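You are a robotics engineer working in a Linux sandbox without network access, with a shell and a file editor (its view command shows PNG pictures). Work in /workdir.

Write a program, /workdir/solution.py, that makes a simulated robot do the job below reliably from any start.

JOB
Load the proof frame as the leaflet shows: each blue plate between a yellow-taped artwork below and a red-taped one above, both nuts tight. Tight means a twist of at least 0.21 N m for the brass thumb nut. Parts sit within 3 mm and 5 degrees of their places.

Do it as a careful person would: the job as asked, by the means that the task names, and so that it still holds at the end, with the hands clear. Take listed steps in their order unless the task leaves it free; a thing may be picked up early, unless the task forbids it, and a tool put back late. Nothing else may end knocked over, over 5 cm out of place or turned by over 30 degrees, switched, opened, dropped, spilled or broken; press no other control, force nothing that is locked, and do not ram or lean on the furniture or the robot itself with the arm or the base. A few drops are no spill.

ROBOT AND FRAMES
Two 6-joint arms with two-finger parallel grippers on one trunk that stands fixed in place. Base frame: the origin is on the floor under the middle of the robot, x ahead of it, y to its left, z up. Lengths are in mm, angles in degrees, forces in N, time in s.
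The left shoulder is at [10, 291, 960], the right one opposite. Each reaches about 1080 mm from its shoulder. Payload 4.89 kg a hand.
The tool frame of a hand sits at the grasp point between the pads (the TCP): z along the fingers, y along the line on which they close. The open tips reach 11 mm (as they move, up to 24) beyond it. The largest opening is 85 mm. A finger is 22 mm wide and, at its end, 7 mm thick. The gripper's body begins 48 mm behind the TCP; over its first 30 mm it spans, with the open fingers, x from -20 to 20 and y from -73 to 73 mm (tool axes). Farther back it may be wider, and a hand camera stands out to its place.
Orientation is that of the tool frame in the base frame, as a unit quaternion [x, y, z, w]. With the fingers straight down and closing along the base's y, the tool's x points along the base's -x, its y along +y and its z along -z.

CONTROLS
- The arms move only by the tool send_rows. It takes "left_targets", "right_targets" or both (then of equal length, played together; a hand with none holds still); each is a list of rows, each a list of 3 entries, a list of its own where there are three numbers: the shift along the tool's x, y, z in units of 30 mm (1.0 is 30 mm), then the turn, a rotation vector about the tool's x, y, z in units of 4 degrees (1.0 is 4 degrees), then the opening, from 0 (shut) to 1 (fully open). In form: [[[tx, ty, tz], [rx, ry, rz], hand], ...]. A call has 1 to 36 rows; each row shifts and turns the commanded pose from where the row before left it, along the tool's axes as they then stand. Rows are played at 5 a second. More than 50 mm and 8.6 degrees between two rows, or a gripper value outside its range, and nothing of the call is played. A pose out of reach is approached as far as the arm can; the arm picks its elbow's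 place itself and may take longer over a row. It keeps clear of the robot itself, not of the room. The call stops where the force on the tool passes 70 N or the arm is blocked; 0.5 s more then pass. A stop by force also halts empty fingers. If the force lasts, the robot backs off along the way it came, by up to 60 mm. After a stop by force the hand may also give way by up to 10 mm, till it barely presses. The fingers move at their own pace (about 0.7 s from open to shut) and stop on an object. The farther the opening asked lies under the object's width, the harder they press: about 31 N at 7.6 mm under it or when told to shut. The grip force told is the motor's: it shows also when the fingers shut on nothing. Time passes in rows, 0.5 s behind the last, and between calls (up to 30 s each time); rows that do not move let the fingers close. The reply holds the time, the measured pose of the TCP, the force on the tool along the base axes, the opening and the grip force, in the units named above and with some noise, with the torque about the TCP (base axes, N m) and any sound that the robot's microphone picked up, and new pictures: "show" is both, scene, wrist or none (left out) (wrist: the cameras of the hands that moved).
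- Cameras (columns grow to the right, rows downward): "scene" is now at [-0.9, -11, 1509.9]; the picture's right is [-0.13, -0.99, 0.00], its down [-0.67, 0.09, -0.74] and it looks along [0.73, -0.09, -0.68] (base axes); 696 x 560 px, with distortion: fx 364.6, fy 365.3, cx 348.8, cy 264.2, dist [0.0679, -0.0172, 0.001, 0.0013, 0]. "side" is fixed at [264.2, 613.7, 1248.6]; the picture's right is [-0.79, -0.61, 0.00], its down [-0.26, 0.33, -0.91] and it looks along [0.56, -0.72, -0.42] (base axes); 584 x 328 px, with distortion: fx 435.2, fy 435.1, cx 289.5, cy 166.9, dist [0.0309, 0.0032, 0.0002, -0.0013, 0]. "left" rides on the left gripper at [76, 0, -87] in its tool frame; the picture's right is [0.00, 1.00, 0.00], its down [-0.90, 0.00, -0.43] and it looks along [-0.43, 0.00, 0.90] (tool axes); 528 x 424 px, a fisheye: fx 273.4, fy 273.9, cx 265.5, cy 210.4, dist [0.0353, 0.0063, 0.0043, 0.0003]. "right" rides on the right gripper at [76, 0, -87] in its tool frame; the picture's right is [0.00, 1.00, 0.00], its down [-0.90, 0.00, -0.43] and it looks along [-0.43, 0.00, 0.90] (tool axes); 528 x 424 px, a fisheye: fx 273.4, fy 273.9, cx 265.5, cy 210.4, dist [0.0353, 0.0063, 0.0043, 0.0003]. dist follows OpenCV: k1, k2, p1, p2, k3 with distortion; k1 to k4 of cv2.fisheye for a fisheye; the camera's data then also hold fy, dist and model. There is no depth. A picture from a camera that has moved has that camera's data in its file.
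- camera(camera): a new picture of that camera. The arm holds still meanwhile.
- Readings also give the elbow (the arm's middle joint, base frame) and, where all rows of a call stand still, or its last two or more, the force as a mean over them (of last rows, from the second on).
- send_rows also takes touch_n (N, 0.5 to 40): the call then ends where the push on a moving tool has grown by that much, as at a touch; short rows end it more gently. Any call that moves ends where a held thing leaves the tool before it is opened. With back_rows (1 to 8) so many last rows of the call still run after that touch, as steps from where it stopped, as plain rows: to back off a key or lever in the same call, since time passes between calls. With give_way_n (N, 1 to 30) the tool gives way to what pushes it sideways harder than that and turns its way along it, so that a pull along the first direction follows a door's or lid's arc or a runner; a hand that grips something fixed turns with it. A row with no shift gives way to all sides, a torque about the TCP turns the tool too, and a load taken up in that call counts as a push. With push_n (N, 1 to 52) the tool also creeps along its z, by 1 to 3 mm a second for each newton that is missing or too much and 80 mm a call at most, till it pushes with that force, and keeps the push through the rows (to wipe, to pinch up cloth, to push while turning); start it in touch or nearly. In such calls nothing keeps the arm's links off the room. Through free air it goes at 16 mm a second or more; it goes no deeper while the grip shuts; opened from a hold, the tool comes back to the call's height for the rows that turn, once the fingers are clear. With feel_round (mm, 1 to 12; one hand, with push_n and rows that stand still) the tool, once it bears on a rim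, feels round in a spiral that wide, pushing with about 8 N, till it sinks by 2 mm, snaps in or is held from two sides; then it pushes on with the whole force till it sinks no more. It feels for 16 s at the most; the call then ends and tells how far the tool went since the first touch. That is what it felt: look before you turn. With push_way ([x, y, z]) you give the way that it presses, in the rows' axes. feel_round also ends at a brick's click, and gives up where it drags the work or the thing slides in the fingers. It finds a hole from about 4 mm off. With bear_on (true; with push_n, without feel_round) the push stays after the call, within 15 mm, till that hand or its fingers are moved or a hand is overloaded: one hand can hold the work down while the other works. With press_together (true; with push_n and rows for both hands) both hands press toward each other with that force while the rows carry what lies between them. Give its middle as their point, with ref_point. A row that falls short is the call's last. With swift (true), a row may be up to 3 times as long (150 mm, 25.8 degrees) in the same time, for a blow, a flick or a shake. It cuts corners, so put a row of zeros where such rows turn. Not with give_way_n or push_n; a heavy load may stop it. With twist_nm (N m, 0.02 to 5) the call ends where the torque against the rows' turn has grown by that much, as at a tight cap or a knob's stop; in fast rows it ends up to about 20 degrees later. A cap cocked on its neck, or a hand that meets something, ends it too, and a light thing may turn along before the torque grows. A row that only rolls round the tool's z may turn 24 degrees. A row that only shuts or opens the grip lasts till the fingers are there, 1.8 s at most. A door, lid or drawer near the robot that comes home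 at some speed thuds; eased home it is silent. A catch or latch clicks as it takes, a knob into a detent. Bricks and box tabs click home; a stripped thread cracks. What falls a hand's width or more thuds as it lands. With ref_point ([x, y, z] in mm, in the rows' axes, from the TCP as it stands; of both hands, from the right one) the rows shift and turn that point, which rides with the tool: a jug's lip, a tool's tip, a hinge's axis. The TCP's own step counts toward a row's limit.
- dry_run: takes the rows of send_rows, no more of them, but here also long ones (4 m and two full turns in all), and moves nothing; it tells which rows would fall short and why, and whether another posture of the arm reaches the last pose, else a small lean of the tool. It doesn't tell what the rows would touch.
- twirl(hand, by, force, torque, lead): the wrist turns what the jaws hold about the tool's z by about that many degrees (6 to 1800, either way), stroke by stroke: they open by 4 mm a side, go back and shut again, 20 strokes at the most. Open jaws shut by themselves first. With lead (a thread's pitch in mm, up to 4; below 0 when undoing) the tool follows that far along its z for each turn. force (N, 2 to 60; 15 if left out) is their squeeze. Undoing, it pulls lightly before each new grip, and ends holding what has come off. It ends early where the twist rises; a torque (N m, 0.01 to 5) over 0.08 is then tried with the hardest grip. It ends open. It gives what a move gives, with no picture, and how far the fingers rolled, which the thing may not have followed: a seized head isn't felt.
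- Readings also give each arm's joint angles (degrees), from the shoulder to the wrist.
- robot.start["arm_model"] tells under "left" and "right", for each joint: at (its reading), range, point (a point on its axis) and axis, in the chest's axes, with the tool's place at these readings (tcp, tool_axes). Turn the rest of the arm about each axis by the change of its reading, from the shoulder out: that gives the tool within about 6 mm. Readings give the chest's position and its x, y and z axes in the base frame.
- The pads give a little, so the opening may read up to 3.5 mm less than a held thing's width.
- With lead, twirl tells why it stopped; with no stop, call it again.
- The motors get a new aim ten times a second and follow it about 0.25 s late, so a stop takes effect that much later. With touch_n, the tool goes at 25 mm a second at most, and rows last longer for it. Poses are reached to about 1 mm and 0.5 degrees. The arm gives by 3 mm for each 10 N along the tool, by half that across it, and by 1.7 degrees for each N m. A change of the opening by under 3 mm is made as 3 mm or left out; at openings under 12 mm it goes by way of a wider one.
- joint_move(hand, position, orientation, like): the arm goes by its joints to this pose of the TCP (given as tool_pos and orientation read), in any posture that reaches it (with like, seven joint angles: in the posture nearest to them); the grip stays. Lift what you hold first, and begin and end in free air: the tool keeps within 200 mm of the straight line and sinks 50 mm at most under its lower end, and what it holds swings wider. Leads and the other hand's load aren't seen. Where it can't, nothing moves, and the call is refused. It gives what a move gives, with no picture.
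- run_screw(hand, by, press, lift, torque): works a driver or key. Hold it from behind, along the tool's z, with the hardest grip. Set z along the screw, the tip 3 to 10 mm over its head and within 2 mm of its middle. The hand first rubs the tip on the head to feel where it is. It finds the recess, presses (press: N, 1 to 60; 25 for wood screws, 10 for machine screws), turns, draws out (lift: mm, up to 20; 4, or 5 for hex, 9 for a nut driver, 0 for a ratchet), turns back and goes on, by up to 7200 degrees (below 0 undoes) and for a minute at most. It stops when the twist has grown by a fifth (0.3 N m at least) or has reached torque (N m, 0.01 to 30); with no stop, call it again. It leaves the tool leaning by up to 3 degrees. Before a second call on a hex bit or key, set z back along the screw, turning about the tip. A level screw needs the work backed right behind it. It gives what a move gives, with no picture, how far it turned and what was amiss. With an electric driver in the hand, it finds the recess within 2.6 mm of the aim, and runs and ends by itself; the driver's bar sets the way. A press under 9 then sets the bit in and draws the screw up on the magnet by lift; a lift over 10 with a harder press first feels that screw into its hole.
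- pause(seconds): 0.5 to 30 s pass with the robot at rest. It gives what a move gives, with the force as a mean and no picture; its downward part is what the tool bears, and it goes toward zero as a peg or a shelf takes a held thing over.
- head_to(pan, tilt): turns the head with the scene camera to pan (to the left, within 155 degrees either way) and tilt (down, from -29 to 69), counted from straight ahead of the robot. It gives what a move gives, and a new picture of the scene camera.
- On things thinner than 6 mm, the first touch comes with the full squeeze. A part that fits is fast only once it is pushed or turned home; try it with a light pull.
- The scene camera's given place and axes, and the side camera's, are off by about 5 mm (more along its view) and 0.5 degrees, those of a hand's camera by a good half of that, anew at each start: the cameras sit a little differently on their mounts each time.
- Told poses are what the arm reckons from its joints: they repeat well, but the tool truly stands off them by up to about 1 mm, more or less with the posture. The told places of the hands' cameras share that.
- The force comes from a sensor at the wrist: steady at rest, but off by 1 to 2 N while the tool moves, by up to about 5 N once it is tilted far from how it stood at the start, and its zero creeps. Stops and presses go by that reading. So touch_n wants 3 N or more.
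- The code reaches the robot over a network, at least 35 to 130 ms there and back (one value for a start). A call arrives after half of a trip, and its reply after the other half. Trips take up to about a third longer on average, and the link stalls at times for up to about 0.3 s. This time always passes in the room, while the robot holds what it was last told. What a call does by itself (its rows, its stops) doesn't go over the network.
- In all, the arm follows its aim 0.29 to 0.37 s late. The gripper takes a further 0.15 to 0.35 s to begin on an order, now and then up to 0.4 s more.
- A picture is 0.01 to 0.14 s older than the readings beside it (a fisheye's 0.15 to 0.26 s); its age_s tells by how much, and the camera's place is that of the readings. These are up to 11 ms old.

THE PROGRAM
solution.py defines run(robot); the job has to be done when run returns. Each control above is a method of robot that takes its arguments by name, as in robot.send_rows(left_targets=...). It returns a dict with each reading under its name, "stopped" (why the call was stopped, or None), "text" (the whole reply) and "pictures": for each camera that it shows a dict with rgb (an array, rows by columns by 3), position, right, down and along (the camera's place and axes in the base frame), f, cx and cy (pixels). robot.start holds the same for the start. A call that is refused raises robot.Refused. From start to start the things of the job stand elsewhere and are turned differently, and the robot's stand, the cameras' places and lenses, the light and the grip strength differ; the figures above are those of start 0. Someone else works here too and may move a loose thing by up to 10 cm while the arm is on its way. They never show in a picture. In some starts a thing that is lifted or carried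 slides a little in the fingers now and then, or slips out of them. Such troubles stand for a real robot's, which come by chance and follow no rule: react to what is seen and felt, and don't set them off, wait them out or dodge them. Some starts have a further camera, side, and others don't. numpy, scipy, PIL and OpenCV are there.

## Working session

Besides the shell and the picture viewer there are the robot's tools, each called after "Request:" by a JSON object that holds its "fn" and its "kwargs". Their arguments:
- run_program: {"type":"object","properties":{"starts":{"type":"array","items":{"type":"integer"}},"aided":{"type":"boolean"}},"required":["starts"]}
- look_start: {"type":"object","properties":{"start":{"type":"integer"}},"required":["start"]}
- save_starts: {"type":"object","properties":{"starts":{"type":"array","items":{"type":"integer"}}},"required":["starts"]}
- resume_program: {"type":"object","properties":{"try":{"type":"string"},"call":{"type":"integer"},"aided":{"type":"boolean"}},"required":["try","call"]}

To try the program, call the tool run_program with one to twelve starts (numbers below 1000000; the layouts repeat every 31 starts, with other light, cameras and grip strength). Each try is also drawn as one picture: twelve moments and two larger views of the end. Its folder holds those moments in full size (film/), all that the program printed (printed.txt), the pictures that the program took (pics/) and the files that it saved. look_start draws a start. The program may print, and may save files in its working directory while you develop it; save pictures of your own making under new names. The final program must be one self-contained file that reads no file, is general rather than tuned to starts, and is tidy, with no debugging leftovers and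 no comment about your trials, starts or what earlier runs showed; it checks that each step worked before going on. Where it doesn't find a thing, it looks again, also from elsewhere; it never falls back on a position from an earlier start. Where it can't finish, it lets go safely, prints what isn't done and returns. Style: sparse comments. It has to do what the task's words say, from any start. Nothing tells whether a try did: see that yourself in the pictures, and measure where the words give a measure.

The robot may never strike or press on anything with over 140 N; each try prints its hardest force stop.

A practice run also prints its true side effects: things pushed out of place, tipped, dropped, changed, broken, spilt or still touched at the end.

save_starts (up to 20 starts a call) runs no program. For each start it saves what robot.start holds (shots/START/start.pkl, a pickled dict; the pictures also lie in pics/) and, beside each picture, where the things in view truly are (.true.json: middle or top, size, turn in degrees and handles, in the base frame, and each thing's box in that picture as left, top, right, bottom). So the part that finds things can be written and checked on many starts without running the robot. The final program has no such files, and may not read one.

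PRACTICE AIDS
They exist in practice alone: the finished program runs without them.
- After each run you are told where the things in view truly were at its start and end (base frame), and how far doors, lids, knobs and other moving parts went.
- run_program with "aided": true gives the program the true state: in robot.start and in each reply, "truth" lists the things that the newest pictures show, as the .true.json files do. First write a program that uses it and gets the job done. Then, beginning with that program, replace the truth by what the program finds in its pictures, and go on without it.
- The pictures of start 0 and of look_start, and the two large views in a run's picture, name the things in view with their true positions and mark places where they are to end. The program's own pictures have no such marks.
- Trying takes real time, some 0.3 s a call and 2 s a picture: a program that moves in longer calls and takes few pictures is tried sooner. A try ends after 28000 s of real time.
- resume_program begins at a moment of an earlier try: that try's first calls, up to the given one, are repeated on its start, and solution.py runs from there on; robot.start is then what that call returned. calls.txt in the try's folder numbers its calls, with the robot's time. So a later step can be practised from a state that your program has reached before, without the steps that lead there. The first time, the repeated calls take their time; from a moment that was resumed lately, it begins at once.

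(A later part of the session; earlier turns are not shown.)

```bash
cd /workdir && cat src/a_geom.py src/b_view.py src/c_parts.py
```

```text
"""Loads the proof frame: meter, pins, artworks and plates, lid, thumb nuts."""
import collections
import contextlib
import copy
import functools
import heapq
import itertools
import math

import cv2
import numpy as np
from scipy import ndimage
from scipy.optimize import least_squares, nnls
from scipy.spatial.distance import cdist
from scipy.spatial.transform import Rotation

HANDS = ('left', 'right')
SIDE = {'left': 1, 'right': -1}
SHOULDER = {hand: np.array([60., 420. * SIDE[hand], 960.]) for hand in HANDS}
BENCH = 740.
UP = np.array([0., 0., 1.])
DOWN = np.diag([-1., 1., -1.])


# ---------------------------------------------------------------- geometry

def turn(vector):
    return Rotation.from_rotvec(vector, degrees=True).as_matrix()


def turn_vector(R):
    return Rotation.from_matrix(R).as_rotvec(degrees=True)


def pose(p=(0, 0, 0), R=np.eye(3)):
    T = np.eye(4)
    T[:3, :3], T[:3, 3] = R, p
    return T


def flat(x, y, z, yaw=0.):
    return pose((x, y, z), turn([0, 0, yaw]))


def yaw_of(T):
    return np.degrees(np.arctan2(T[1, 0], T[0, 0]))


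def tilt_of(T):
    return np.degrees(np.arccos(np.clip(T[2, 2], -1, 1)))


def wrap(angle):
    return (angle + 180) % 360 - 180


def apply(T, P):
    return np.asarray(P, float) @ T[:3, :3].T + T[:3, 3]


def inverse(T):
    return pose(-T[:3, :3].T @ T[:3, 3], T[:3, :3].T)


def nudge(T, step):
    """T shifted and turned along its own axes."""
    return T @ pose(step[:3], turn(step[3:6]))


def shifted(T, offset):
    return pose(T[:3, 3] + offset, T[:3, :3])


def raised(T, height):
    return shifted(T, height * UP)


def norm(v):
    return np.linalg.norm(v, axis=-1)


def apart(A, B):
    return norm(A[:2, 3] - B[:2, 3])


# ---------------------------------------------------------------- pictures

def tip_length(opening):
    """How far the fingertips reach beyond the TCP."""
    return np.interp(opening, [0, 15, 29, 40, 56, 70, 85], [23.8, 24.2, 23.5, 22.5, 19.8, 16.2, 10.9])


def gripper_blocks(opening):
    """The gripper as blocks (the four corners of one end, then of the other) in the tool frame."""
    tip, w = tip_length(opening), opening / 2

    def block(*levels):
        return [(sx * x, y, z) for x, ys, z in levels for sx in (-1, 1) for y in ys]

    blocks = [block((15, (-38, 38), -56), (37, (-38, 38), -70)), block((37, (-38, 38), -70), (38, (-42, 42), -140))]
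    for s in (-1, 1):
        blocks.append(block((11, (s * w, s * (w + 7)), tip), (11, (s * w, s * (w + 7)), tip - 18)))
        blocks.append(block((11, (s * w, s * (w + 7)), tip - 18), (14, (s * w, s * (w + 22)), tip - 40)))
        blocks.append(block((16, (s * (w + 1), s * (w + 24)), tip - 41), (20, (s * 10, s * (45 + w * .6)), -66)))
    return [np.array(b, float) for b in blocks]


class View:
    """A picture, the pose of its camera and the pixels that show the room."""

    def __init__(self, picture, tool=None, mount=None, opening=85):
        self.f = np.array([picture['f'], picture['fy']])
        self.centre = np.array([picture['cx'], picture['cy']])
        self.dist = np.array(picture['dist'], float)
        self.fisheye = picture['model'] == 'fisheye'
        self.tool = tool
        self.T = camera_pose(picture) if tool is None else tool @ mount
        rgb = picture['rgb'].astype(np.float32)
        v, u = np.indices(rgb.shape[:2])
        self.mask = np.hypot(u - self.centre[0], v - self.centre[1]) < .575 * rgb.shape[1]
        self.mask[:3], self.mask[-3:], self.mask[:, :3], self.mask[:, -3:] = False, False, False, False
        if tool is not None:
            self.mask = self.without([apply(tool, block) for block in gripper_blocks(opening)], 4).mask
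        self.rgb = rgb / self.white(rgb)

    def without(self, blocks, margin=2):
        """This view with blocks blanked out."""
        hidden = np.zeros(self.mask.shape, np.uint8)
        for corners in blocks:
            steps = np.linspace(0, 1, 2 + int(np.ptp(corners, axis=0).max() / 20))
            for pair in zip(steps, steps[1:]):
                piece = np.vstack([corners[:4] + s * (corners[4:] - corners[:4]) for s in pair])
                uv = self.project((piece[:, None] + piece[None]).reshape(-1, 3) / 2)
                cv2.fillConvexPoly(hidden, cv2.convexHull(uv.round().astype(np.int32)), 1)
        view = copy.copy(self)
        view.mask = self.mask & (cv2.dilate(hidden, np.ones((2 * margin + 1,) * 2, np.uint8)) == 0)
        return view

    def white(self, rgb):
        """The colour of the pale surfaces, which make up most of a picture."""
        seen = rgb[self.mask][::7] + 1
        level = seen.mean(1)
        pale = (level > np.percentile(level, 45)) & (np.ptp(seen, axis=1) < .35 * level)
        return np.median(seen[pale] if pale.sum() > 50 else seen, axis=0)

    def pixels(self, c):
        d = self.dist
        if self.fisheye:
            r = np.hypot(c[..., 0], c[..., 1]) + 1e-9
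            a = np.arctan2(r, c[..., 2])
            q = a * a
            xy = c[..., :2] * (a * (1 + q * (d[0] + q * (d[1] + q * (d[2] + q * d[3])))) / r)[..., None]
        else:
            x, y = np.moveaxis(np.clip(c[..., :2] / np.maximum(c[..., 2:], 1), -1.7, 1.7), -1, 0)
            q = x * x + y * y
            k = 1 + q * (d[0] + q * (d[1] + q * d[4]))
            xy = np.stack([x * k + 2 * d[2] * x * y + d[3] * (q + 2 * x * x),
                           y * k + 2 * d[3] * x * y + d[2] * (q + 2 * y * y)], -1)
        return xy * self.f + self.centre

    def project(self, P):
        return self.pixels(apply(inverse(self.T), P))

    def cells(self, uv):
        return tuple(np.moveaxis(np.clip(uv[..., ::-1] + .5, 0, np.subtract(self.mask.shape, 1)).astype(int), -1, 0))

    def read(self, uv):
        """Colours at pixel positions (rows x columns x 2), and whether they show the room."""
        uv = np.ascontiguousarray(uv, np.float32)
        values = cv2.remap(self.rgb, uv, None, cv2.INTER_LINEAR)
        return values, cv2.remap(self.mask.view(np.uint8), uv, None, cv2.INTER_NEAREST) > 0

    def colours(self, P):
        values, seen = self.read(self.project(P)[None])
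        return values[0], seen[0]


def camera_pose(picture):
    axes = np.array([picture['right'], picture['down'], picture['along']], float).T
    return pose(picture['position'], Rotation.from_matrix(axes).as_matrix())


# ---------------------------------------------------------------- fitting outlines

# An outline is an array with a row for each edge point: place (3), outward normal (3),
# colour weights that are higher inside than outside (3), height of the wall below (or, if negative, above) the edge.
BRIGHT = np.array([1., 1., 1.]) / 3
DARK = -BRIGHT


def line(a, b, tone, wall=0., step=3.):
    """An edge from a to b with the inside on its left."""
    a, b = np.array(a, float), np.array(b, float)
    n = max(2, int(norm(b - a) / step))
    P = a + np.linspace(1.5, norm(b - a) - 1.5, n)[:, None] * (b - a) / norm(b - a)
    out = np.cross(b - a, UP) / norm(b - a)
    return np.hstack([P, np.tile(np.r_[out, tone, wall], (n, 1))])


def rectangle(x0, x1, y0, y1, z, tone, wall=0., step=3.):
    corners = [(x0, y0, z), (x1, y0, z), (x1, y1, z), (x0, y1, z)]
    return np.vstack([line(a, b, tone, wall, step) for a, b in zip(corners, corners[1:] + corners[:1])])


def circle(x, y, z, r, tone, wall=0., count=24, span=(0, 360)):
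    a = np.radians(np.linspace(*span, count, endpoint=False))
    out = np.stack([np.cos(a), np.sin(a), 0 * a], 1)
    return np.hstack([[x, y, z] + r * out, out, np.tile(np.r_[tone, wall], (count, 1))])


def trace(view, T, outline):
    """The outline in the picture: pixels, directions along and out, and which edges stand clear of their walls."""
    P, out = outline[:, :3], outline[:, 3:6]
    uv = view.project(apply(T, P))
    along = view.project(apply(T, P + np.cross(UP, out) * .2)) - uv
    along /= norm(along)[:, None] + 1e-9
    normal = along[:, ::-1] * [1, -1]
    normal *= np.sign(((view.project(apply(T, P + out * .2)) - uv) * normal).sum(1))[:, None]
    wall = ((view.project(apply(T, P - UP * outline[:, 9:10])) - uv) * normal).sum(1)
    return uv, along, normal, (wall < .4) | ((wall > 3.5) & (outline[:, 6:9].sum(1) > .5))


def find_edges(view, T, outline, reach, least=.025):
    """Where the outline's edges are in the picture: rows used, pixels, normals, and how many were in view."""
    uv, along, normal, clear = trace(view, T, outline)
    offsets = np.arange(-reach - 1.5, reach + 1.6, .5)
    grid = uv[:, None] + offsets[:, None] * normal[:, None]
    strips = [view.read(grid + k * along[:, None]) for k in (-1, 0, 1)]
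    profile = sum((values * outline[:, None, 6:9]).sum(2) for values, _ in strips) / 3
    middle = len(offsets) // 2
    seen = clear & strips[1][1][:, middle - 3:middle + 4].all(1)
    slope = -ndimage.gaussian_filter1d(profile, 1.3, axis=1, order=1, mode='nearest') * 2
    slope[~ndimage.binary_erosion(strips[1][1], np.ones((1, 5)), border_value=1)] = 0
    peaks = (slope[:, 1:-1] >= slope[:, :-2]) & (slope[:, 1:-1] > slope[:, 2:])
    merit = np.where(peaks, slope[:, 1:-1], 0) * np.exp(-(offsets[1:-1] / (reach + 1)) ** 2)
    best = merit.argmax(1) + 1
    rows = np.arange(len(outline))
    a, b, c = (slope[rows, best + k] for k in (-1, 0, 1))
    shift = offsets[best] + .25 * (a - c) / np.minimum(a - 2 * b + c, -1e-9)
    used = seen & (merit.max(1) > 0) & (b > least)
    return used, (uv + shift[:, None] * normal)[used], normal[used], seen.sum()


def fit(views, T, outline, free=(0, 1, 5), reaches=(8, 4, 2), slack=(30, 30, 30, 15, 15, 15), least=.35):
    """Moves T along its free axes until the outline lies on the pictures' edges.

    Returns the pose and the share of the edge points in view that agree with it."""
    free, start = list(free), T
    slack = np.array(slack, float)[free]

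    def moved(x):
        step = np.zeros(6)
        step[free] = x
        return nudge(start, step)

    x, share = np.zeros(len(free)), 0.
    for reach in reaches:
        found = [(v, *find_edges(v, moved(x), outline, reach)) for v in views]

        def misfit(x):
            T = moved(x)
            return np.concatenate([((v.project(apply(T, outline[used, :3])) - uv) * normal).sum(1)
                                   for v, used, uv, normal, _ in found] + [x / slack])

        result = least_squares(misfit, x, loss='cauchy', f_scale=reach / 5, max_nfev=15)
        x = result.x
        in_view = sum(f[4] for f in found)
        share = (np.abs(result.fun[:-len(x)]) < .8).sum() / max(in_view, least * len(outline))
    return moved(x), share


def calibrate(views, mount, T, outline):
    """Fits the camera's mount on the hand together with the pose of a level thing seen from several sides."""
    slack = np.array([4, 4, 3, .4, .4, .4, 30, 30, 2, 15])

    def moved(x):
        for v in views:
            v.T = v.tool @ nudge(mount, x)
        return nudge(T, [*x[6:9], 0, 0, x[9]])

    x = np.zeros(10)
    found = [(v, *find_edges(v, fit([v], T, outline, reaches=(16, 8, 4))[0], outline, 3)) for v in views]
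    for reach in (20, 6, 3, 2):
        if reach < 20:
            found = [(v, *find_edges(v, moved(x), outline, reach)) for v in views]

        def misfit(x):
            thing = moved(x)
            return np.concatenate([((v.project(apply(thing, outline[used, :3])) - uv) * normal).sum(1)
                                   for v, used, uv, normal, _ in found] + [x / slack])

        result = least_squares(misfit, x, loss='cauchy', f_scale=reach / 5, max_nfev=15)
        x = result.x
    return nudge(mount, x), moved(x), (np.abs(result.fun) < .8).sum() / max(sum(f[4] for f in found), 200)


# ---------------------------------------------------------------- the parts

# A part's frame lies under its middle: x along its length, y toward its register holes.
PEDESTALS = (-95., 95.)
PIN_HOLES = (-156., -34., 34., 156.)
STUDS = (-182., 182.)
SOCKETS = (-67.5, -22.5, 22.5, 67.5)
HOLE_Y, FLOOR, DECK, STUD_TOP, RAIL_TOP = 16., 12.5, 29., 61., 14.
LAYERS = ('yellow', 'blue', 'red')
ARTWORKS = ('yellow', 'red')
SIZE = {'yellow': (140, 56, 3), 'blue': (140, 56, 1), 'red': (140, 56, 3), 'lid': (394, 56, 8),
        'pin': (8, 8, 34), 'meter': (31.5, 31.5, 21), 'nut': (28.5, 28.5, 15)}
ROUND = ('pin', 'meter', 'nut')
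NAME = {'yellow': 'yellow-taped artwork', 'blue': 'blue plate', 'red': 'red-taped artwork', 'lid': 'lid',
        'pin': 'register pin', 'meter': 'light meter', 'nut': 'thumb nut'}

WARM = np.array([.55, 0, -.55])
GLASS = np.array([-.3, .5, .25])
DECKS = [np.vstack([rectangle(x - 70.1, x + 70.1, -24.1, 24.1, DECK, BRIGHT, 16)]
                   + [circle(x + side, HOLE_Y, DECK, 3.9, DARK, -18) for side in (-61, 61)]) for x in PEDESTALS]
RIM = np.vstack([rectangle(-204.9, 204.9, -47.9, 47.9, 11.9, DARK, 12, 5),
                 rectangle(-203.9, 203.9, -47.4, 47.4, 1.9, DARK, -10, 5),
                 rectangle(-55.2, 55.2, -46.1, -31.8, 13.3, BRIGHT, step=2)])
TAPES = np.vstack([rectangle(x - 9.1, x + 9.1, -28.3, 9.1, 2.7, WARM) for x in (-61.1, 61.1)])
PRINT = np.vstack([circle(x, 0, 3, r, tone, span=(-135, 145))
                   for x in (-25.5, 25.5) for r, tone in ((21.9, DARK), (16.2, BRIGHT))])
OUTLINE = {
    'base': np.vstack(DECKS + [RIM]),
    'yellow': np.vstack([TAPES, PRINT]),
    'red': np.vstack([TAPES, PRINT]),
    'blue': np.vstack([rectangle(-70, 70, -28, 28, .8, -WARM)]
                      + [circle(x, HOLE_Y, .8, 4.25, WARM, count=20) for x in (-61, 61)]),
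    'lid': np.vstack([rectangle(-196.8, 196.8, -28.1, 28.1, z, DARK, wall, 4) for z, wall in ((8, 8), (.3, -8))]
                     + [rectangle(-166.7, 166.7, -25, 25, z, GLASS, wall, 6) for z, wall in ((8, -8), (.3, 8))]
                     + [circle(x, 0, 8, 4.5, DARK, count=12) for x in STUDS]),
    'nut': np.vstack([circle(0, 0, 15, 14.05, WARM, 10, 36), circle(0, 0, 5.2, 14.05, WARM, -10, 36),
                      circle(0, 0, 15, 4.1, DARK, count=12)]),
    'meter': np.vstack([circle(0, 0, 20.2, 15.75, WARM, 20, 36), circle(0, 0, 1, 15.75, WARM, -20, 36),
                        circle(0, 0, 21.2, 10.8, -WARM), circle(0, 0, 21.2, 5.1, BRIGHT, count=16)]),
    'holder': np.vstack([rectangle(-79.8, 79.8, -12.45, 12.45, 12.1, BRIGHT, 12)]
                        + [circle(x, 0, 12.1, 4.6, DARK, -22) for x in SOCKETS]),
    'rack': np.vstack([rectangle(-140, 140, y - 5.1, y + 5.1, z, DARK, wall, 4)
                       for y in (-40, 40) for z, wall in ((RAIL_TOP, 14), (.3, -14))]
                      + [line((x, -y, z), (x, y, z), DARK, wall, 2)
                         for x, y in ((132, -30), (138, 30)) for z, wall in ((6, 6), (.3, -6))]),
}

# Solid shapes, as boxes (x0, x1, y0, y1, z0, z1).
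SOLID = {kind: [(-l / 2, l / 2, -w / 2, w / 2, 0, h)] for kind, (l, w, h) in SIZE.items()}
SOLID['base'] = ([(-205, 205, -48, 48, 0, 13), (-20, 20, -20, 20, 0, 21)]
                 + [(x - 70, x + 70, -24, 24, 0, DECK) for x in PEDESTALS]
                 + [(x - 12, x + 12, -20, 20, 0, 35) for x in STUDS] + [(x - 4, x + 4, -4, 4, 0, STUD_TOP) for x in STUDS])
SOLID['rack'] = [(-140, 140, y - 5, y + 5, 0, RAIL_TOP) for y in (-40, 40)] + [(131, 139, -35, 35, 0, 6)]
SOLID['stand'] = [(x - 5, x + 5, -42, 42, 0, RAIL_TOP) for x in (-130, 130)] + [(-125, 125, -5, 5, 0, 6)]
SOLID['holder'] = [(-80, 80, -12.5, 12.5, 0, 12)]
SOLID['leaflet'] = [(-215, 215, 0, 330, -40, 0)]
LEAFLET_BEHIND_STAND = pose((0, 48, 0), turn([54, 0, 0]))


class Thing:
    def __init__(self, kind, T):
        self.kind, self.T = kind, T

    def blocks(self):
        return [apply(self.T, list(itertools.product(box[:2], box[2:4], box[4:]))) for box in SOLID[self.kind]]


def rolled(kind, roll):
    """The pose of a flat part that is turned about its length and rests at height 0."""
    _, width, height = SIZE[kind]
    R = turn([roll, 0, 0])
    return pose((0, 0, abs(R[2, 1]) * width / 2 + max(-R[2, 2], 0) * height), R)


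def face_up(kind, T):
    return T @ rolled(kind, 180) if T[2, 2] < 0 else T


def hide(view, things, margin=2):
    return view.without([block for thing in things for block in thing.blocks()], margin)


# ---------------------------------------------------------------- finding parts

def search(view, outline, level, centre, extent, count=4, yaws=(0, 360), cell=2.):
    """The level poses around centre at which the outline matches best."""
    size = norm(outline[:, :2]).max()
    points = outline[::max(1, len(outline) // 150)]
    pad = int(size / cell) + 2
    nx, ny = (int(e / cell) for e in np.broadcast_to(extent, 2))
    X, Y = np.meshgrid(centre[0] + cell * np.arange(-nx - pad, nx + pad + 1),
                       centre[1] + cell * np.arange(-ny - pad, ny + pad + 1))

    @functools.cache
    def plane(height):
        colour, seen = view.read(view.project(np.stack([X, Y, 0 * X + level + height], -1)))
        return colour, cv2.erode(seen.view(np.uint8), np.ones((3, 3))).astype(np.float32)

    @functools.cache
    def edges(height, tone, direction):
        colour, seen = plane(height)
        smooth = cv2.GaussianBlur(colour @ np.float32(tone), (0, 0), .8)
        gx, gy = (cv2.Sobel(smooth, -1, *d) / -8 for d in ((1, 0), (0, 1)))
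        a = np.float32(direction * np.pi / 8)
        match = (np.maximum(gx * np.cos(a) + gy * np.sin(a), 0) / (np.hypot(gx, gy) + .03)) ** 2 * seen
        return cv2.blur(cv2.dilate(match, np.ones((3, 3))), (2, 2)) + match - .4 * seen

    best = np.full((2 * ny + 1, 2 * nx + 1), -1e3, np.float32)
    best_yaw = best.copy()
    for yaw in np.arange(*yaws, np.degrees(2 * cell / size)):
        R = turn([0, 0, yaw])
        score = np.zeros_like(best)
        for point, (i, j, _) in zip(points, (points[:, :3] @ R.T / cell).round().astype(int) + pad):
            direction = round((math.degrees(math.atan2(point[4], point[3])) + yaw) / 22.5) % 16
            response = edges(6 * round(point[2] / 6), tuple(point[6:9]), direction)
            score += response[j:j + 2 * ny + 1, i:i + 2 * nx + 1]
        best_yaw[score > best] = yaw
        best = np.maximum(best, score)
    found = []
    for _ in range(count):
        j, i = np.unravel_index(best.argmax(), best.shape)
        if best[j, i] < -.1 * len(points):
            break
        found.append(flat(centre[0] + cell * (i - nx), centre[1] + cell * (j - ny), level, best_yaw[j, i]))
        cv2.circle(best, (int(i), int(j)), int(min(size, 25) / cell), -1e3, -1)
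    return found


def outline_of(kind, T):
    """An artwork's print does not show from behind."""
    return TAPES if kind in ARTWORKS and T[2, 2] < 0 else OUTLINE[kind]


def colour_fits(view, kind, T):
    """Tells yellow tape from red, and brass from orange."""
    if kind in ARTWORKS:
        spots = [(x, y, 2.7) for x in (-67, -55, 55, 67) for y in (-24, -10, 5)]
    elif kind in ('nut', 'meter'):
        spots = circle(0, 0, SIZE[kind][2], 13 if kind == 'meter' else 9, DARK)[:, :3]
    else:
        return True
    colours, seen = view.colours(apply(T, spots))
    if not seen.any():
        return False
    r, g, b = np.median(colours[seen], axis=0)
    return r - b > .08 and (g - b > .55 * (r - b)) == (kind in ('yellow', 'nut'))


def share_in_view(view, kind, T):
    return view.colours(apply(T, OUTLINE[kind][:, :3]))[1].mean()


def refit(views, kind, T, reaches=(8, 4, 2)):
    """The pose of a part that is near T, and how well it fits (0 to 1)."""
    outline = outline_of(kind, T)
    free = (0, 1) if kind in ROUND else (0, 1, 5) if kind in ('base', 'holder') else range(6)
    T, share = fit(views, T, outline, free, reaches, least=.7 if outline is TAPES else .35)
    if outline is TAPES and fit(views, T @ rolled(kind, 180) @ flat(0, 0, 0, 180), PRINT)[1] > .5:
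        share = 0
    return T, share * colour_fits(views[-1], kind, T)


def find(view, kind, level, centre, extent, count=3, least=.6, cell=2., rests=((0, 0),)):
    """The parts of a kind that the picture shows around centre, best first.

    Each of the rests is a height above the level and a roll at which they may lie."""
    yaws = (0, 1) if kind in ROUND else (0, 360) if kind in ARTWORKS else (0, 180)
    starts = []
    for height, roll in rests:
        rest = rolled(kind, roll) if roll else np.eye(4)
        outline = outline_of(kind, rest)
        outline = np.hstack([apply(rest, outline[:, :3]), outline[:, 3:6] @ rest[:3, :3].T, outline[:, 6:]])
        starts += [T @ rest for T in search(view, outline, level + height, centre, extent, count, yaws, cell)]
    if kind in ('base', 'blue'):
        starts += [T @ flat(0, 0, 0, 180) for T in starts]
    found = []
    for T, share in sorted((refit([view], kind, T, (5, 3, 2)) for T in starts), key=lambda f: -f[1]):
        if share > least and all(apart(T, other) > 12 for other, _ in found):
            found.append((T, share))
    return found


def find_rack(view, level, centre, yaw):
    outline = OUTLINE['rack']
    clear = trace(view, flat(*centre[:2], level, yaw), outline)[3]
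    fits = [fit([view], T @ pose((0, y, 0)), outline, reaches=(3, 2), least=.45)
            for T in search(view, outline[clear], level, centre, (90, 90), 3, (yaw - 6, yaw + 7), 1.5)
            for y in (-9, -4, 0, 4, 9)]
    return max(fits, key=lambda f: f[1], default=(None, 0))


def facing_its_holes(views, T):
    """The lid's pose, turned so that y points to its pin holes, where the glass's green tint is missing."""
    def redness(y):
        spots = [(x + dx, y + dy, 4) for x in PIN_HOLES[1:3] for dx in (-2, 0, 2) for dy in (-2, 0, 2)]
        total = 0.
        for view in views:
            (hole, seen), (glass, also) = (view.colours(apply(T, np.add(spots, (dx, 0, 0)))) for dx in (0, 14))
            total += ((hole - glass)[seen & also] @ [1, -1, 0]).sum()
        return total

    return T if redness(HOLE_Y) >= redness(-HOLE_Y) else T @ flat(0, 0, 0, 180)
```

```bash
cd /workdir && cat src/c_round.py src/d_arm.py
```

```text
# ---------------------------------------------------------------- round parts in any attitude

# A contour is drawn about the part's axis, with the camera toward y, and has the brighter or warmer side on its left.
# Each row holds a corner (3), the weight of the stroke that ends there, and the range of the cosine between
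# the axis and the way to the camera in which that stroke shows.

def stroke(corners, weight=1., shows=(-1, 1), step=6.):
    corners = np.array(corners, float)
    legs = [np.linspace(a, b, 2 + int(norm(b - a) / step))[1:] for a, b in zip(corners, corners[1:])]
    points = np.vstack([corners[0]] + legs)
    rows = np.hstack([points, np.tile([weight, *shows], (len(points), 1))])
    rows[0, 3] = 0
    return rows


def either_way(corners, weight=1.):
    """Steel may be darker or brighter than what is behind it."""
    return np.vstack([stroke(corners, weight), stroke(corners[::-1], weight)])


def arc(r, z, start, end):
    angles = np.radians(np.linspace(start, end, 3 + int(r * abs(end - start) / 300)))
    return [(r * np.cos(a), r * np.sin(a), z) for a in angles]


def drum(r, z0, z1):
    return stroke(arc(r, z0, 0, 180) + arc(r, z1, 180, 360) + [(r, 0, z0)])


CONTOUR = {
    'pin': np.vstack([either_way(arc(3.8, .3, 0, 180), 2),
                      either_way([(-3.8, 0, 29)] + arc(1.7, 34, 180, 360) + [(3.8, 0, 29)], 2)]
                     + [either_way([(x, 0, z0), (x, 0, z1)], weight)
                        for x in (-3.8, 3.8) for z0, z1, weight in ((-9, -3.1, -1), (0, 29, 1), (34, 39.9, -1))]
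                     + [stroke([(x, 0, 15 + 10 * x), (x, 0, 15 - 10 * x)], shows=(-.6, .6)) for x in (-1.3, 1.3)]),
    'nut': np.vstack([drum(14.1, 5.2, 15),
                      stroke([(6.2, 0, 4)] + arc(6.2, 0, 0, 180) + [(-6.2, 0, 4)], shows=(-.45, .45)),
                      stroke(arc(4.1, 15, 360, 0), 2, (.4, 1)), stroke(arc(4.1, 0, 360, 0), 2, (-1, -.4))]),
    'meter': np.vstack([drum(15.75, .5, 20.2), stroke(arc(10.8, 21.2, 360, 0), shows=(.3, 1))]),
}


def middle_of(thing):
    return apply(thing.T, (0, 0, SIZE[thing.kind][2] / 2))


def round_pose(kind, middle, axis):
    """The pose of a round part, with y level. It is set straight if it nearly stands or lies."""
    heading, tilt = np.degrees([np.arctan2(axis[1], axis[0]), np.arccos(np.clip(axis[2], -1, 1))])
    if abs(wrap(4 * tilt)) < 4 * 6:
        tilt = 90 * round(tilt / 90)
    return pose(middle, turn([0, 0, heading]) @ turn([0, tilt, 0])) @ pose((0, 0, -SIZE[kind][2] / 2))


def edge_maps(view, kind):
    """For each of 16 directions, how well an edge of the part runs through each pixel."""
    image = cv2.GaussianBlur(view.rgb @ np.float32(BRIGHT if kind == 'pin' else WARM), (0, 0), .7)
    gx, gy = (cv2.Sobel(image, -1, *d) / 8 for d in ((1, 0), (0, 1)))
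    size = np.hypot(gx, gy) + 1e-9
    v, u = np.indices(size.shape, np.float32)
    beside = [cv2.remap(size, u + s * gx / size, v + s * gy / size, cv2.INTER_LINEAR) for s in (-1, 1)]
    strength = (size >= np.maximum(*beside)) * size ** 2 / (size ** 2 + .012 ** 2)
    facing = [np.maximum(gx * math.sin(a) - gy * math.cos(a), 0) / size for a in np.arange(16) * np.pi / 8]
    return np.array([(2.5 * cv2.GaussianBlur(strength * f ** 8, (0, 0), 1) - .15) * view.mask for f in facing])


def agreement(view, maps, kind, guesses):
    """For each guess (the part's middle and axis): the length of contour that is on edges, and the whole length."""
    rows = CONTOUR[kind]
    middles, axes = np.moveaxis(np.float32((guesses - [view.T[:3, 3], (0, 0, 0)]) @ view.T[:3, :3]), 1, 0)
    distance = norm(middles)[:, None]
    cosine = -(middles * axes).sum(1, keepdims=True) / distance
    sign = np.sign(cosine)
    y = -(middles / distance + cosine * axes) * sign + np.float32(1e-4)
    y /= norm(y)[:, None]
    corners = np.float32(rows[:, :3] - (0, 0, SIZE[kind][2] / 2))
    uv = view.pixels(middles[:, None] + corners @ np.stack([np.cross(y, axes), y, axes], 1))
    steps = np.diff(uv, axis=1) * sign[..., None]
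    direction = np.rint(np.arctan2(steps[..., 1], steps[..., 0]) * (8 / np.pi)).astype(int) % 16
    weight = norm(steps) * distance / view.f[0] * rows[1:, 3] * ((cosine >= rows[1:, 4]) & (cosine <= rows[1:, 5]))
    match = maps[(direction, *view.cells((uv[:, 1:] + uv[:, :-1]) / 2))]
    return (weight * match).sum(1), np.maximum(weight, 0).sum(1)


def distinct(guesses, scores, count, gap):
    """The best guesses that differ from each other."""
    chosen, scores = [], scores.copy()
    while len(chosen) < count and np.isfinite(scores).any():
        chosen.append(guesses[scores.argmax()])
        scores[norm(guesses[:, 0] - chosen[-1][0]) + 10 * norm(guesses[:, 1] - chosen[-1][1]) < gap] = -np.inf
    return np.array(chosen)


def locate(views, kind, guesses):
    """Improves the best of many guesses at a round part. Returns its pose and how well that fits."""
    sights = [(view, edge_maps(view, kind)) for view in views]

    def match(guesses):
        parts = np.array_split(guesses, 1 + len(guesses) // 5000)
        return sum(np.hstack([agreement(*sight, kind, part) for part in parts]) for sight in sights)

    guesses = distinct(guesses, match(guesses)[0], 20, 8)
    guesses = np.vstack([guesses, guesses[np.abs(guesses[:, 1, 2]) < .9] * [[1], [-1]]])
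    random = np.random.default_rng(0)
    for spread in np.geomspace(2.5, .25, 12):
        steps = random.normal(size=(len(guesses), 150, 2, 3)) * [[spread], [spread / 18]]
        if kind == 'pin':
            # A pin's faint edges tell too little of its height, so it stays on what it rests on.
            steps[:, :, 0, 2], steps[:, :, 1] = 0, steps[:, :, 1, :1] * np.cross(UP, guesses[:, None, 1])
        steps[:, 0] = 0
        trials = guesses[:, None] + steps
        trials[:, :, 1] /= norm(trials[:, :, 1])[..., None]
        best = match(trials.reshape(-1, 2, 3))[0].reshape(len(guesses), -1).argmax(1)
        guesses = trials[np.arange(len(guesses)), best]
    scores, lengths = match(guesses)
    best = scores.argmax()
    return round_pose(kind, *guesses[best]), scores[best] / lengths[best]


def tint(view, kind):
    """How much each pixel looks like brass, or like the orange meter."""
    r, g, b = np.moveaxis(cv2.GaussianBlur(view.rgb, (0, 0), 1), -1, 0)
    likeness = np.clip((r - b - .06) / .12, 0, 1) * ((g - b > .55 * (r - b)) == (kind == 'nut')) * view.mask
    return cv2.GaussianBlur(cv2.morphologyEx(likeness, cv2.MORPH_CLOSE, np.ones((21, 21))), (0, 0), 3)


def changes(before, after, level):
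    """How much each pixel differs between two pictures from the same place, leaving out warm-coloured things."""
    bench = np.c_[after.T[:2, 3] + np.mgrid[0:201:50, -150:151:50].reshape(2, -1).T, np.full(35, level)]
    warp = cv2.findHomography(before.project(bench), after.project(bench))[0]
    pair = cv2.warpPerspective(before.rgb, warp, before.mask.shape[::-1], borderMode=cv2.BORDER_REPLICATE), after.rgb
    old, new = (np.log(cv2.GaussianBlur(rgb, (0, 0), .7) + .15) for rgb in pair)
    new -= cv2.medianBlur(np.clip((new - old) * 200 + 128, 0, 255).astype(np.uint8), 31) / np.float32(200) - .64
    cross = cv2.getStructuringElement(cv2.MORPH_CROSS, (3, 3))
    excess = np.maximum(new - cv2.dilate(old, cross), cv2.erode(old, cross) - new).mean(2)
    warm = ndimage.binary_dilation(np.maximum(*(rgb @ WARM for rgb in pair)) > .1, iterations=7)
    return np.clip(excess / .15, 0, 1) * ~warm


def likeliest(sights, kind, guesses):
    """The guesses that best fill a patch in the images of several views."""
    _, width, height = SIZE[kind]
    inside = [(s * height, t * width) for s in np.linspace(-.42, .42, 7) for t in (-.3, 0, .3)]
    around = ([(s * height, t * (width / 2 + 7)) for s in (-.4, 0, .4) for t in (-1, 1)]
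              + [(s * (height / 2 + 8), t * width) for s in (-1, 1) for t in (-.3, .3)])

    def mean(spots):
        total, count = 0, 0
        for view, image in sights:
            side = np.cross(guesses[:, 1], guesses[:, 0] - view.T[:3, 3]) + 1e-9
            axes = np.stack([guesses[:, 1], side / norm(side)[:, None]], 1)
            cells = view.cells(view.project(guesses[:, :1] + np.array(spots) @ axes))
            total, count = total + (image * view.mask)[cells].mean(1), count + view.mask[cells].mean(1)
        return total / np.maximum(count, 2)

    guesses = guesses[np.argsort(-mean([(0, 0)]))[:30000]]
    scores = mean(inside) - mean(around) + .05 * guesses[:, 1, 2].round()
    return distinct(guesses, np.where(scores > .15, scores, -np.inf), 6, 35)


def is_filled(view, T):
    """Whether a pin stands in the dark hole whose mouth is at T."""
    hole, _ = view.colours(apply(T, np.vstack([circle(0, 0, 0, r, DARK, count=n)[:, :3] for r, n in ((1.2, 6), (2.8, 12))])))
    rim, _ = view.colours(apply(T, circle(0, 0, 0, 6.8, DARK)[:, :3]))
    return np.median(hole) > .45 * np.percentile(rim, 75)


# ---------------------------------------------------------------- arms

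class Trouble(Exception):
    """A step went wrong and may be tried again."""


def leaning(lean):
    """The turn that tips the wrist toward the horizontal vector lean by its length in degrees."""
    return turn([-lean[1], lean[0], 0])


def hand_pose(p, yaw=0., lean=(0, 0)):
    """At yaw 0 the jaws close along y and the camera is on the robot's side."""
    return pose(p, leaning(lean) @ turn([0, 0, yaw]) @ DOWN)


def yaw_and_lean(T):
    back = -T[:3, 2]
    lean = back[:2] / (norm(back[:2]) + 1e-12) * np.degrees(np.arccos(np.clip(back[2], -1, 1)))
    return yaw_of(leaning(lean).T @ T[:3, :3] @ DOWN), lean


def wrist_of(T):
    return T[..., :3, 3] - 242 * T[..., :3, 2]


def spare_reach(hand, T, lift=0.):
    """How much farther the elbow could stretch at these tool poses."""
    d = wrist_of(T) + lift * UP - SHOULDER[hand]
    heading = np.arctan2(d[..., 1], d[..., 0]) + SIDE[hand] * np.arcsin(134 / np.maximum(norm(d[..., :2]), 135))
    ahead = np.stack([np.cos(heading), np.sin(heading), 0 * heading], -1)
    link = np.cross(np.cross(UP, ahead), T[..., :3, 2])
    link *= (np.sign((link * ahead).sum(-1)) / norm(link))[..., None]
    d = d - 100 * link
    return 812 - np.hypot((d * ahead).sum(-1), d[..., 2])


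def grip_width(kind, hold):
    """The width between the jaws, which may also take a round part by its ends and a flat one by its faces."""
    _, width, height = SIZE[kind]
    if kind in ROUND:
        return height if abs(hold[2, 1]) > .7 else width
    return np.abs(hold[1:3, 1]) @ (width, height)


def by_faces(kind, hold):
    return kind not in ROUND and abs(hold[2, 1]) > .7


class Arm:
    """One arm: its readings, its moves and what it holds."""

    def __init__(self, robot, hand):
        self.robot, self.hand = robot, hand
        self.update(robot.start)
        self.aim = self.T
        self.asked = min(self.opening, 85.)
        self.mount = inverse(self.T) @ camera_pose(robot.start['pictures'][hand])
        self.level = BENCH
        self.held = None
        self.hold = None

    def update(self, reply):
        def reading(name):
            return reply.get(f'{self.hand}_{name}')

        self.T = pose(reading('tool_pos'), Rotation.from_quat(reading('orientation')).as_matrix())
        self.opening, self.moment = reading('opening'), np.array(reading('moment'), float)
        joints = reading('joint angles')
        self.roll = SIDE[self.hand] * (joints[6] - joints[0])
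        self.stopped = reply.get('stopped')

    def command(self, name, **arguments):
        reply = getattr(self.robot, name)(**arguments)
        self.update(reply)
        self.aim = self.T
        return reply

    def play(self, poses, openings=None, **options):
        """Sends the poses as rows. True if they ran to their end."""
        steps = list(zip(poses, [self.asked] * len(poses) if openings is None else openings))
        for first in range(0, len(steps), 36):
            rows, aim = [], self.aim
            for T, self.asked in steps[first:first + 36]:
                step = inverse(aim) @ T
                rows.append([list(step[:3, 3] / 30), list(turn_vector(step[:3, :3]) / 4), self.asked / 85])
                aim = T
            self.command('send_rows', **{self.hand + '_targets': rows}, **options)
            if self.stopped:
                return False
            if 'push_n' not in options:
                error = inverse(aim) @ self.T
                share = 1. if norm(error[:3, 3]) > 3 else .25
                self.aim = nudge(aim, share * np.r_[error[:3, 3], turn_vector(error[:3, :3])])
        return True

    def path(self, goals, step=40., angle=8.):
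        """Poses through the goals that keep a held thing level and never roll the wrist through its back side."""
        upright = np.eye(4)
        if self.holds_flat():
            upright = pose(R=self.hold[:3, :3].T @ turn([0, 0, yaw_and_lean(self.hold)[0]]) @ DOWN)
        start = self.aim[:3, 3]
        yaw0, lean0 = yaw_and_lean(self.aim @ upright)
        yaw0 = self.roll + wrap(yaw0 - self.roll)
        poses = []
        for goal in goals:
            yaw1, lean1 = yaw_and_lean(goal @ upright)
            if abs(wrap(yaw1 - yaw0)) < 20:
                yaw1 = yaw0 + wrap(yaw1 - yaw0)
            shift = goal[:3, 3] - start
            n = int(max(norm(shift) / step, (abs(yaw1 - yaw0) + norm(lean1 - lean0)) / angle)) + 1
            poses += [hand_pose(start + s * shift, yaw0 + s * (yaw1 - yaw0), lean0 + s * (lean1 - lean0)) @ upright.T
                      for s in np.arange(1, n + 1) / n]
            start, yaw0, lean0 = goal[:3, 3], yaw1, lean1
        return poses

    def move(self, *goals, step=40., rest=0, **options):
        """A move through free air."""
        if not self.play(self.path(goals, step) + [goals[-1]] * rest, **options):
            raise Trouble(f'the {self.hand} arm {self.stopped}')

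    def feel(self, goal, force=4., step=3.):
        """A slow move that ends at a touch. True if it touched."""
        return not self.play(self.path([goal], step, 2.), touch_n=force)

    def grip(self, opening, rows=3):
        self.play([self.aim] * rows, [float(np.clip(opening, 0, 85))] * rows)

    def press(self, force, rows=6, **options):
        """Pushes straight down."""
        self.play([self.aim] * rows, push_n=force, push_way=list(-self.aim[2, :3]), **options)

    def look(self):
        picture = self.robot.camera(camera=self.hand)['pictures'][self.hand]
        return View(picture, self.T, self.mount, self.opening)

    def grips(self, width):
        return abs(self.opening - width) < 4.5

    def keeps_hold(self):
        return bool(self.held) and self.grips(grip_width(self.held.kind, self.hold))

    def holds_flat(self):
        """Whether a flat part is held by its edges with its face up."""
        return bool(self.held) and self.held.kind not in ROUND and self.hold[2, 2] < -.3

    def carried(self):
        """The pose of the held thing."""
        return self.T @ inverse(self.hold)

    def points(self):
        """Points all over the hand and its load, in the tool frame."""
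        if not self.held:
            return gripper_points(56)
        load = block_points(Thing(self.held.kind, inverse(self.hold)).blocks())
        return np.vstack([gripper_points(round(self.opening)), load])

    def lowest(self, T):
        return (self.points() @ T[2, :3]).min() + T[2, 3]
```

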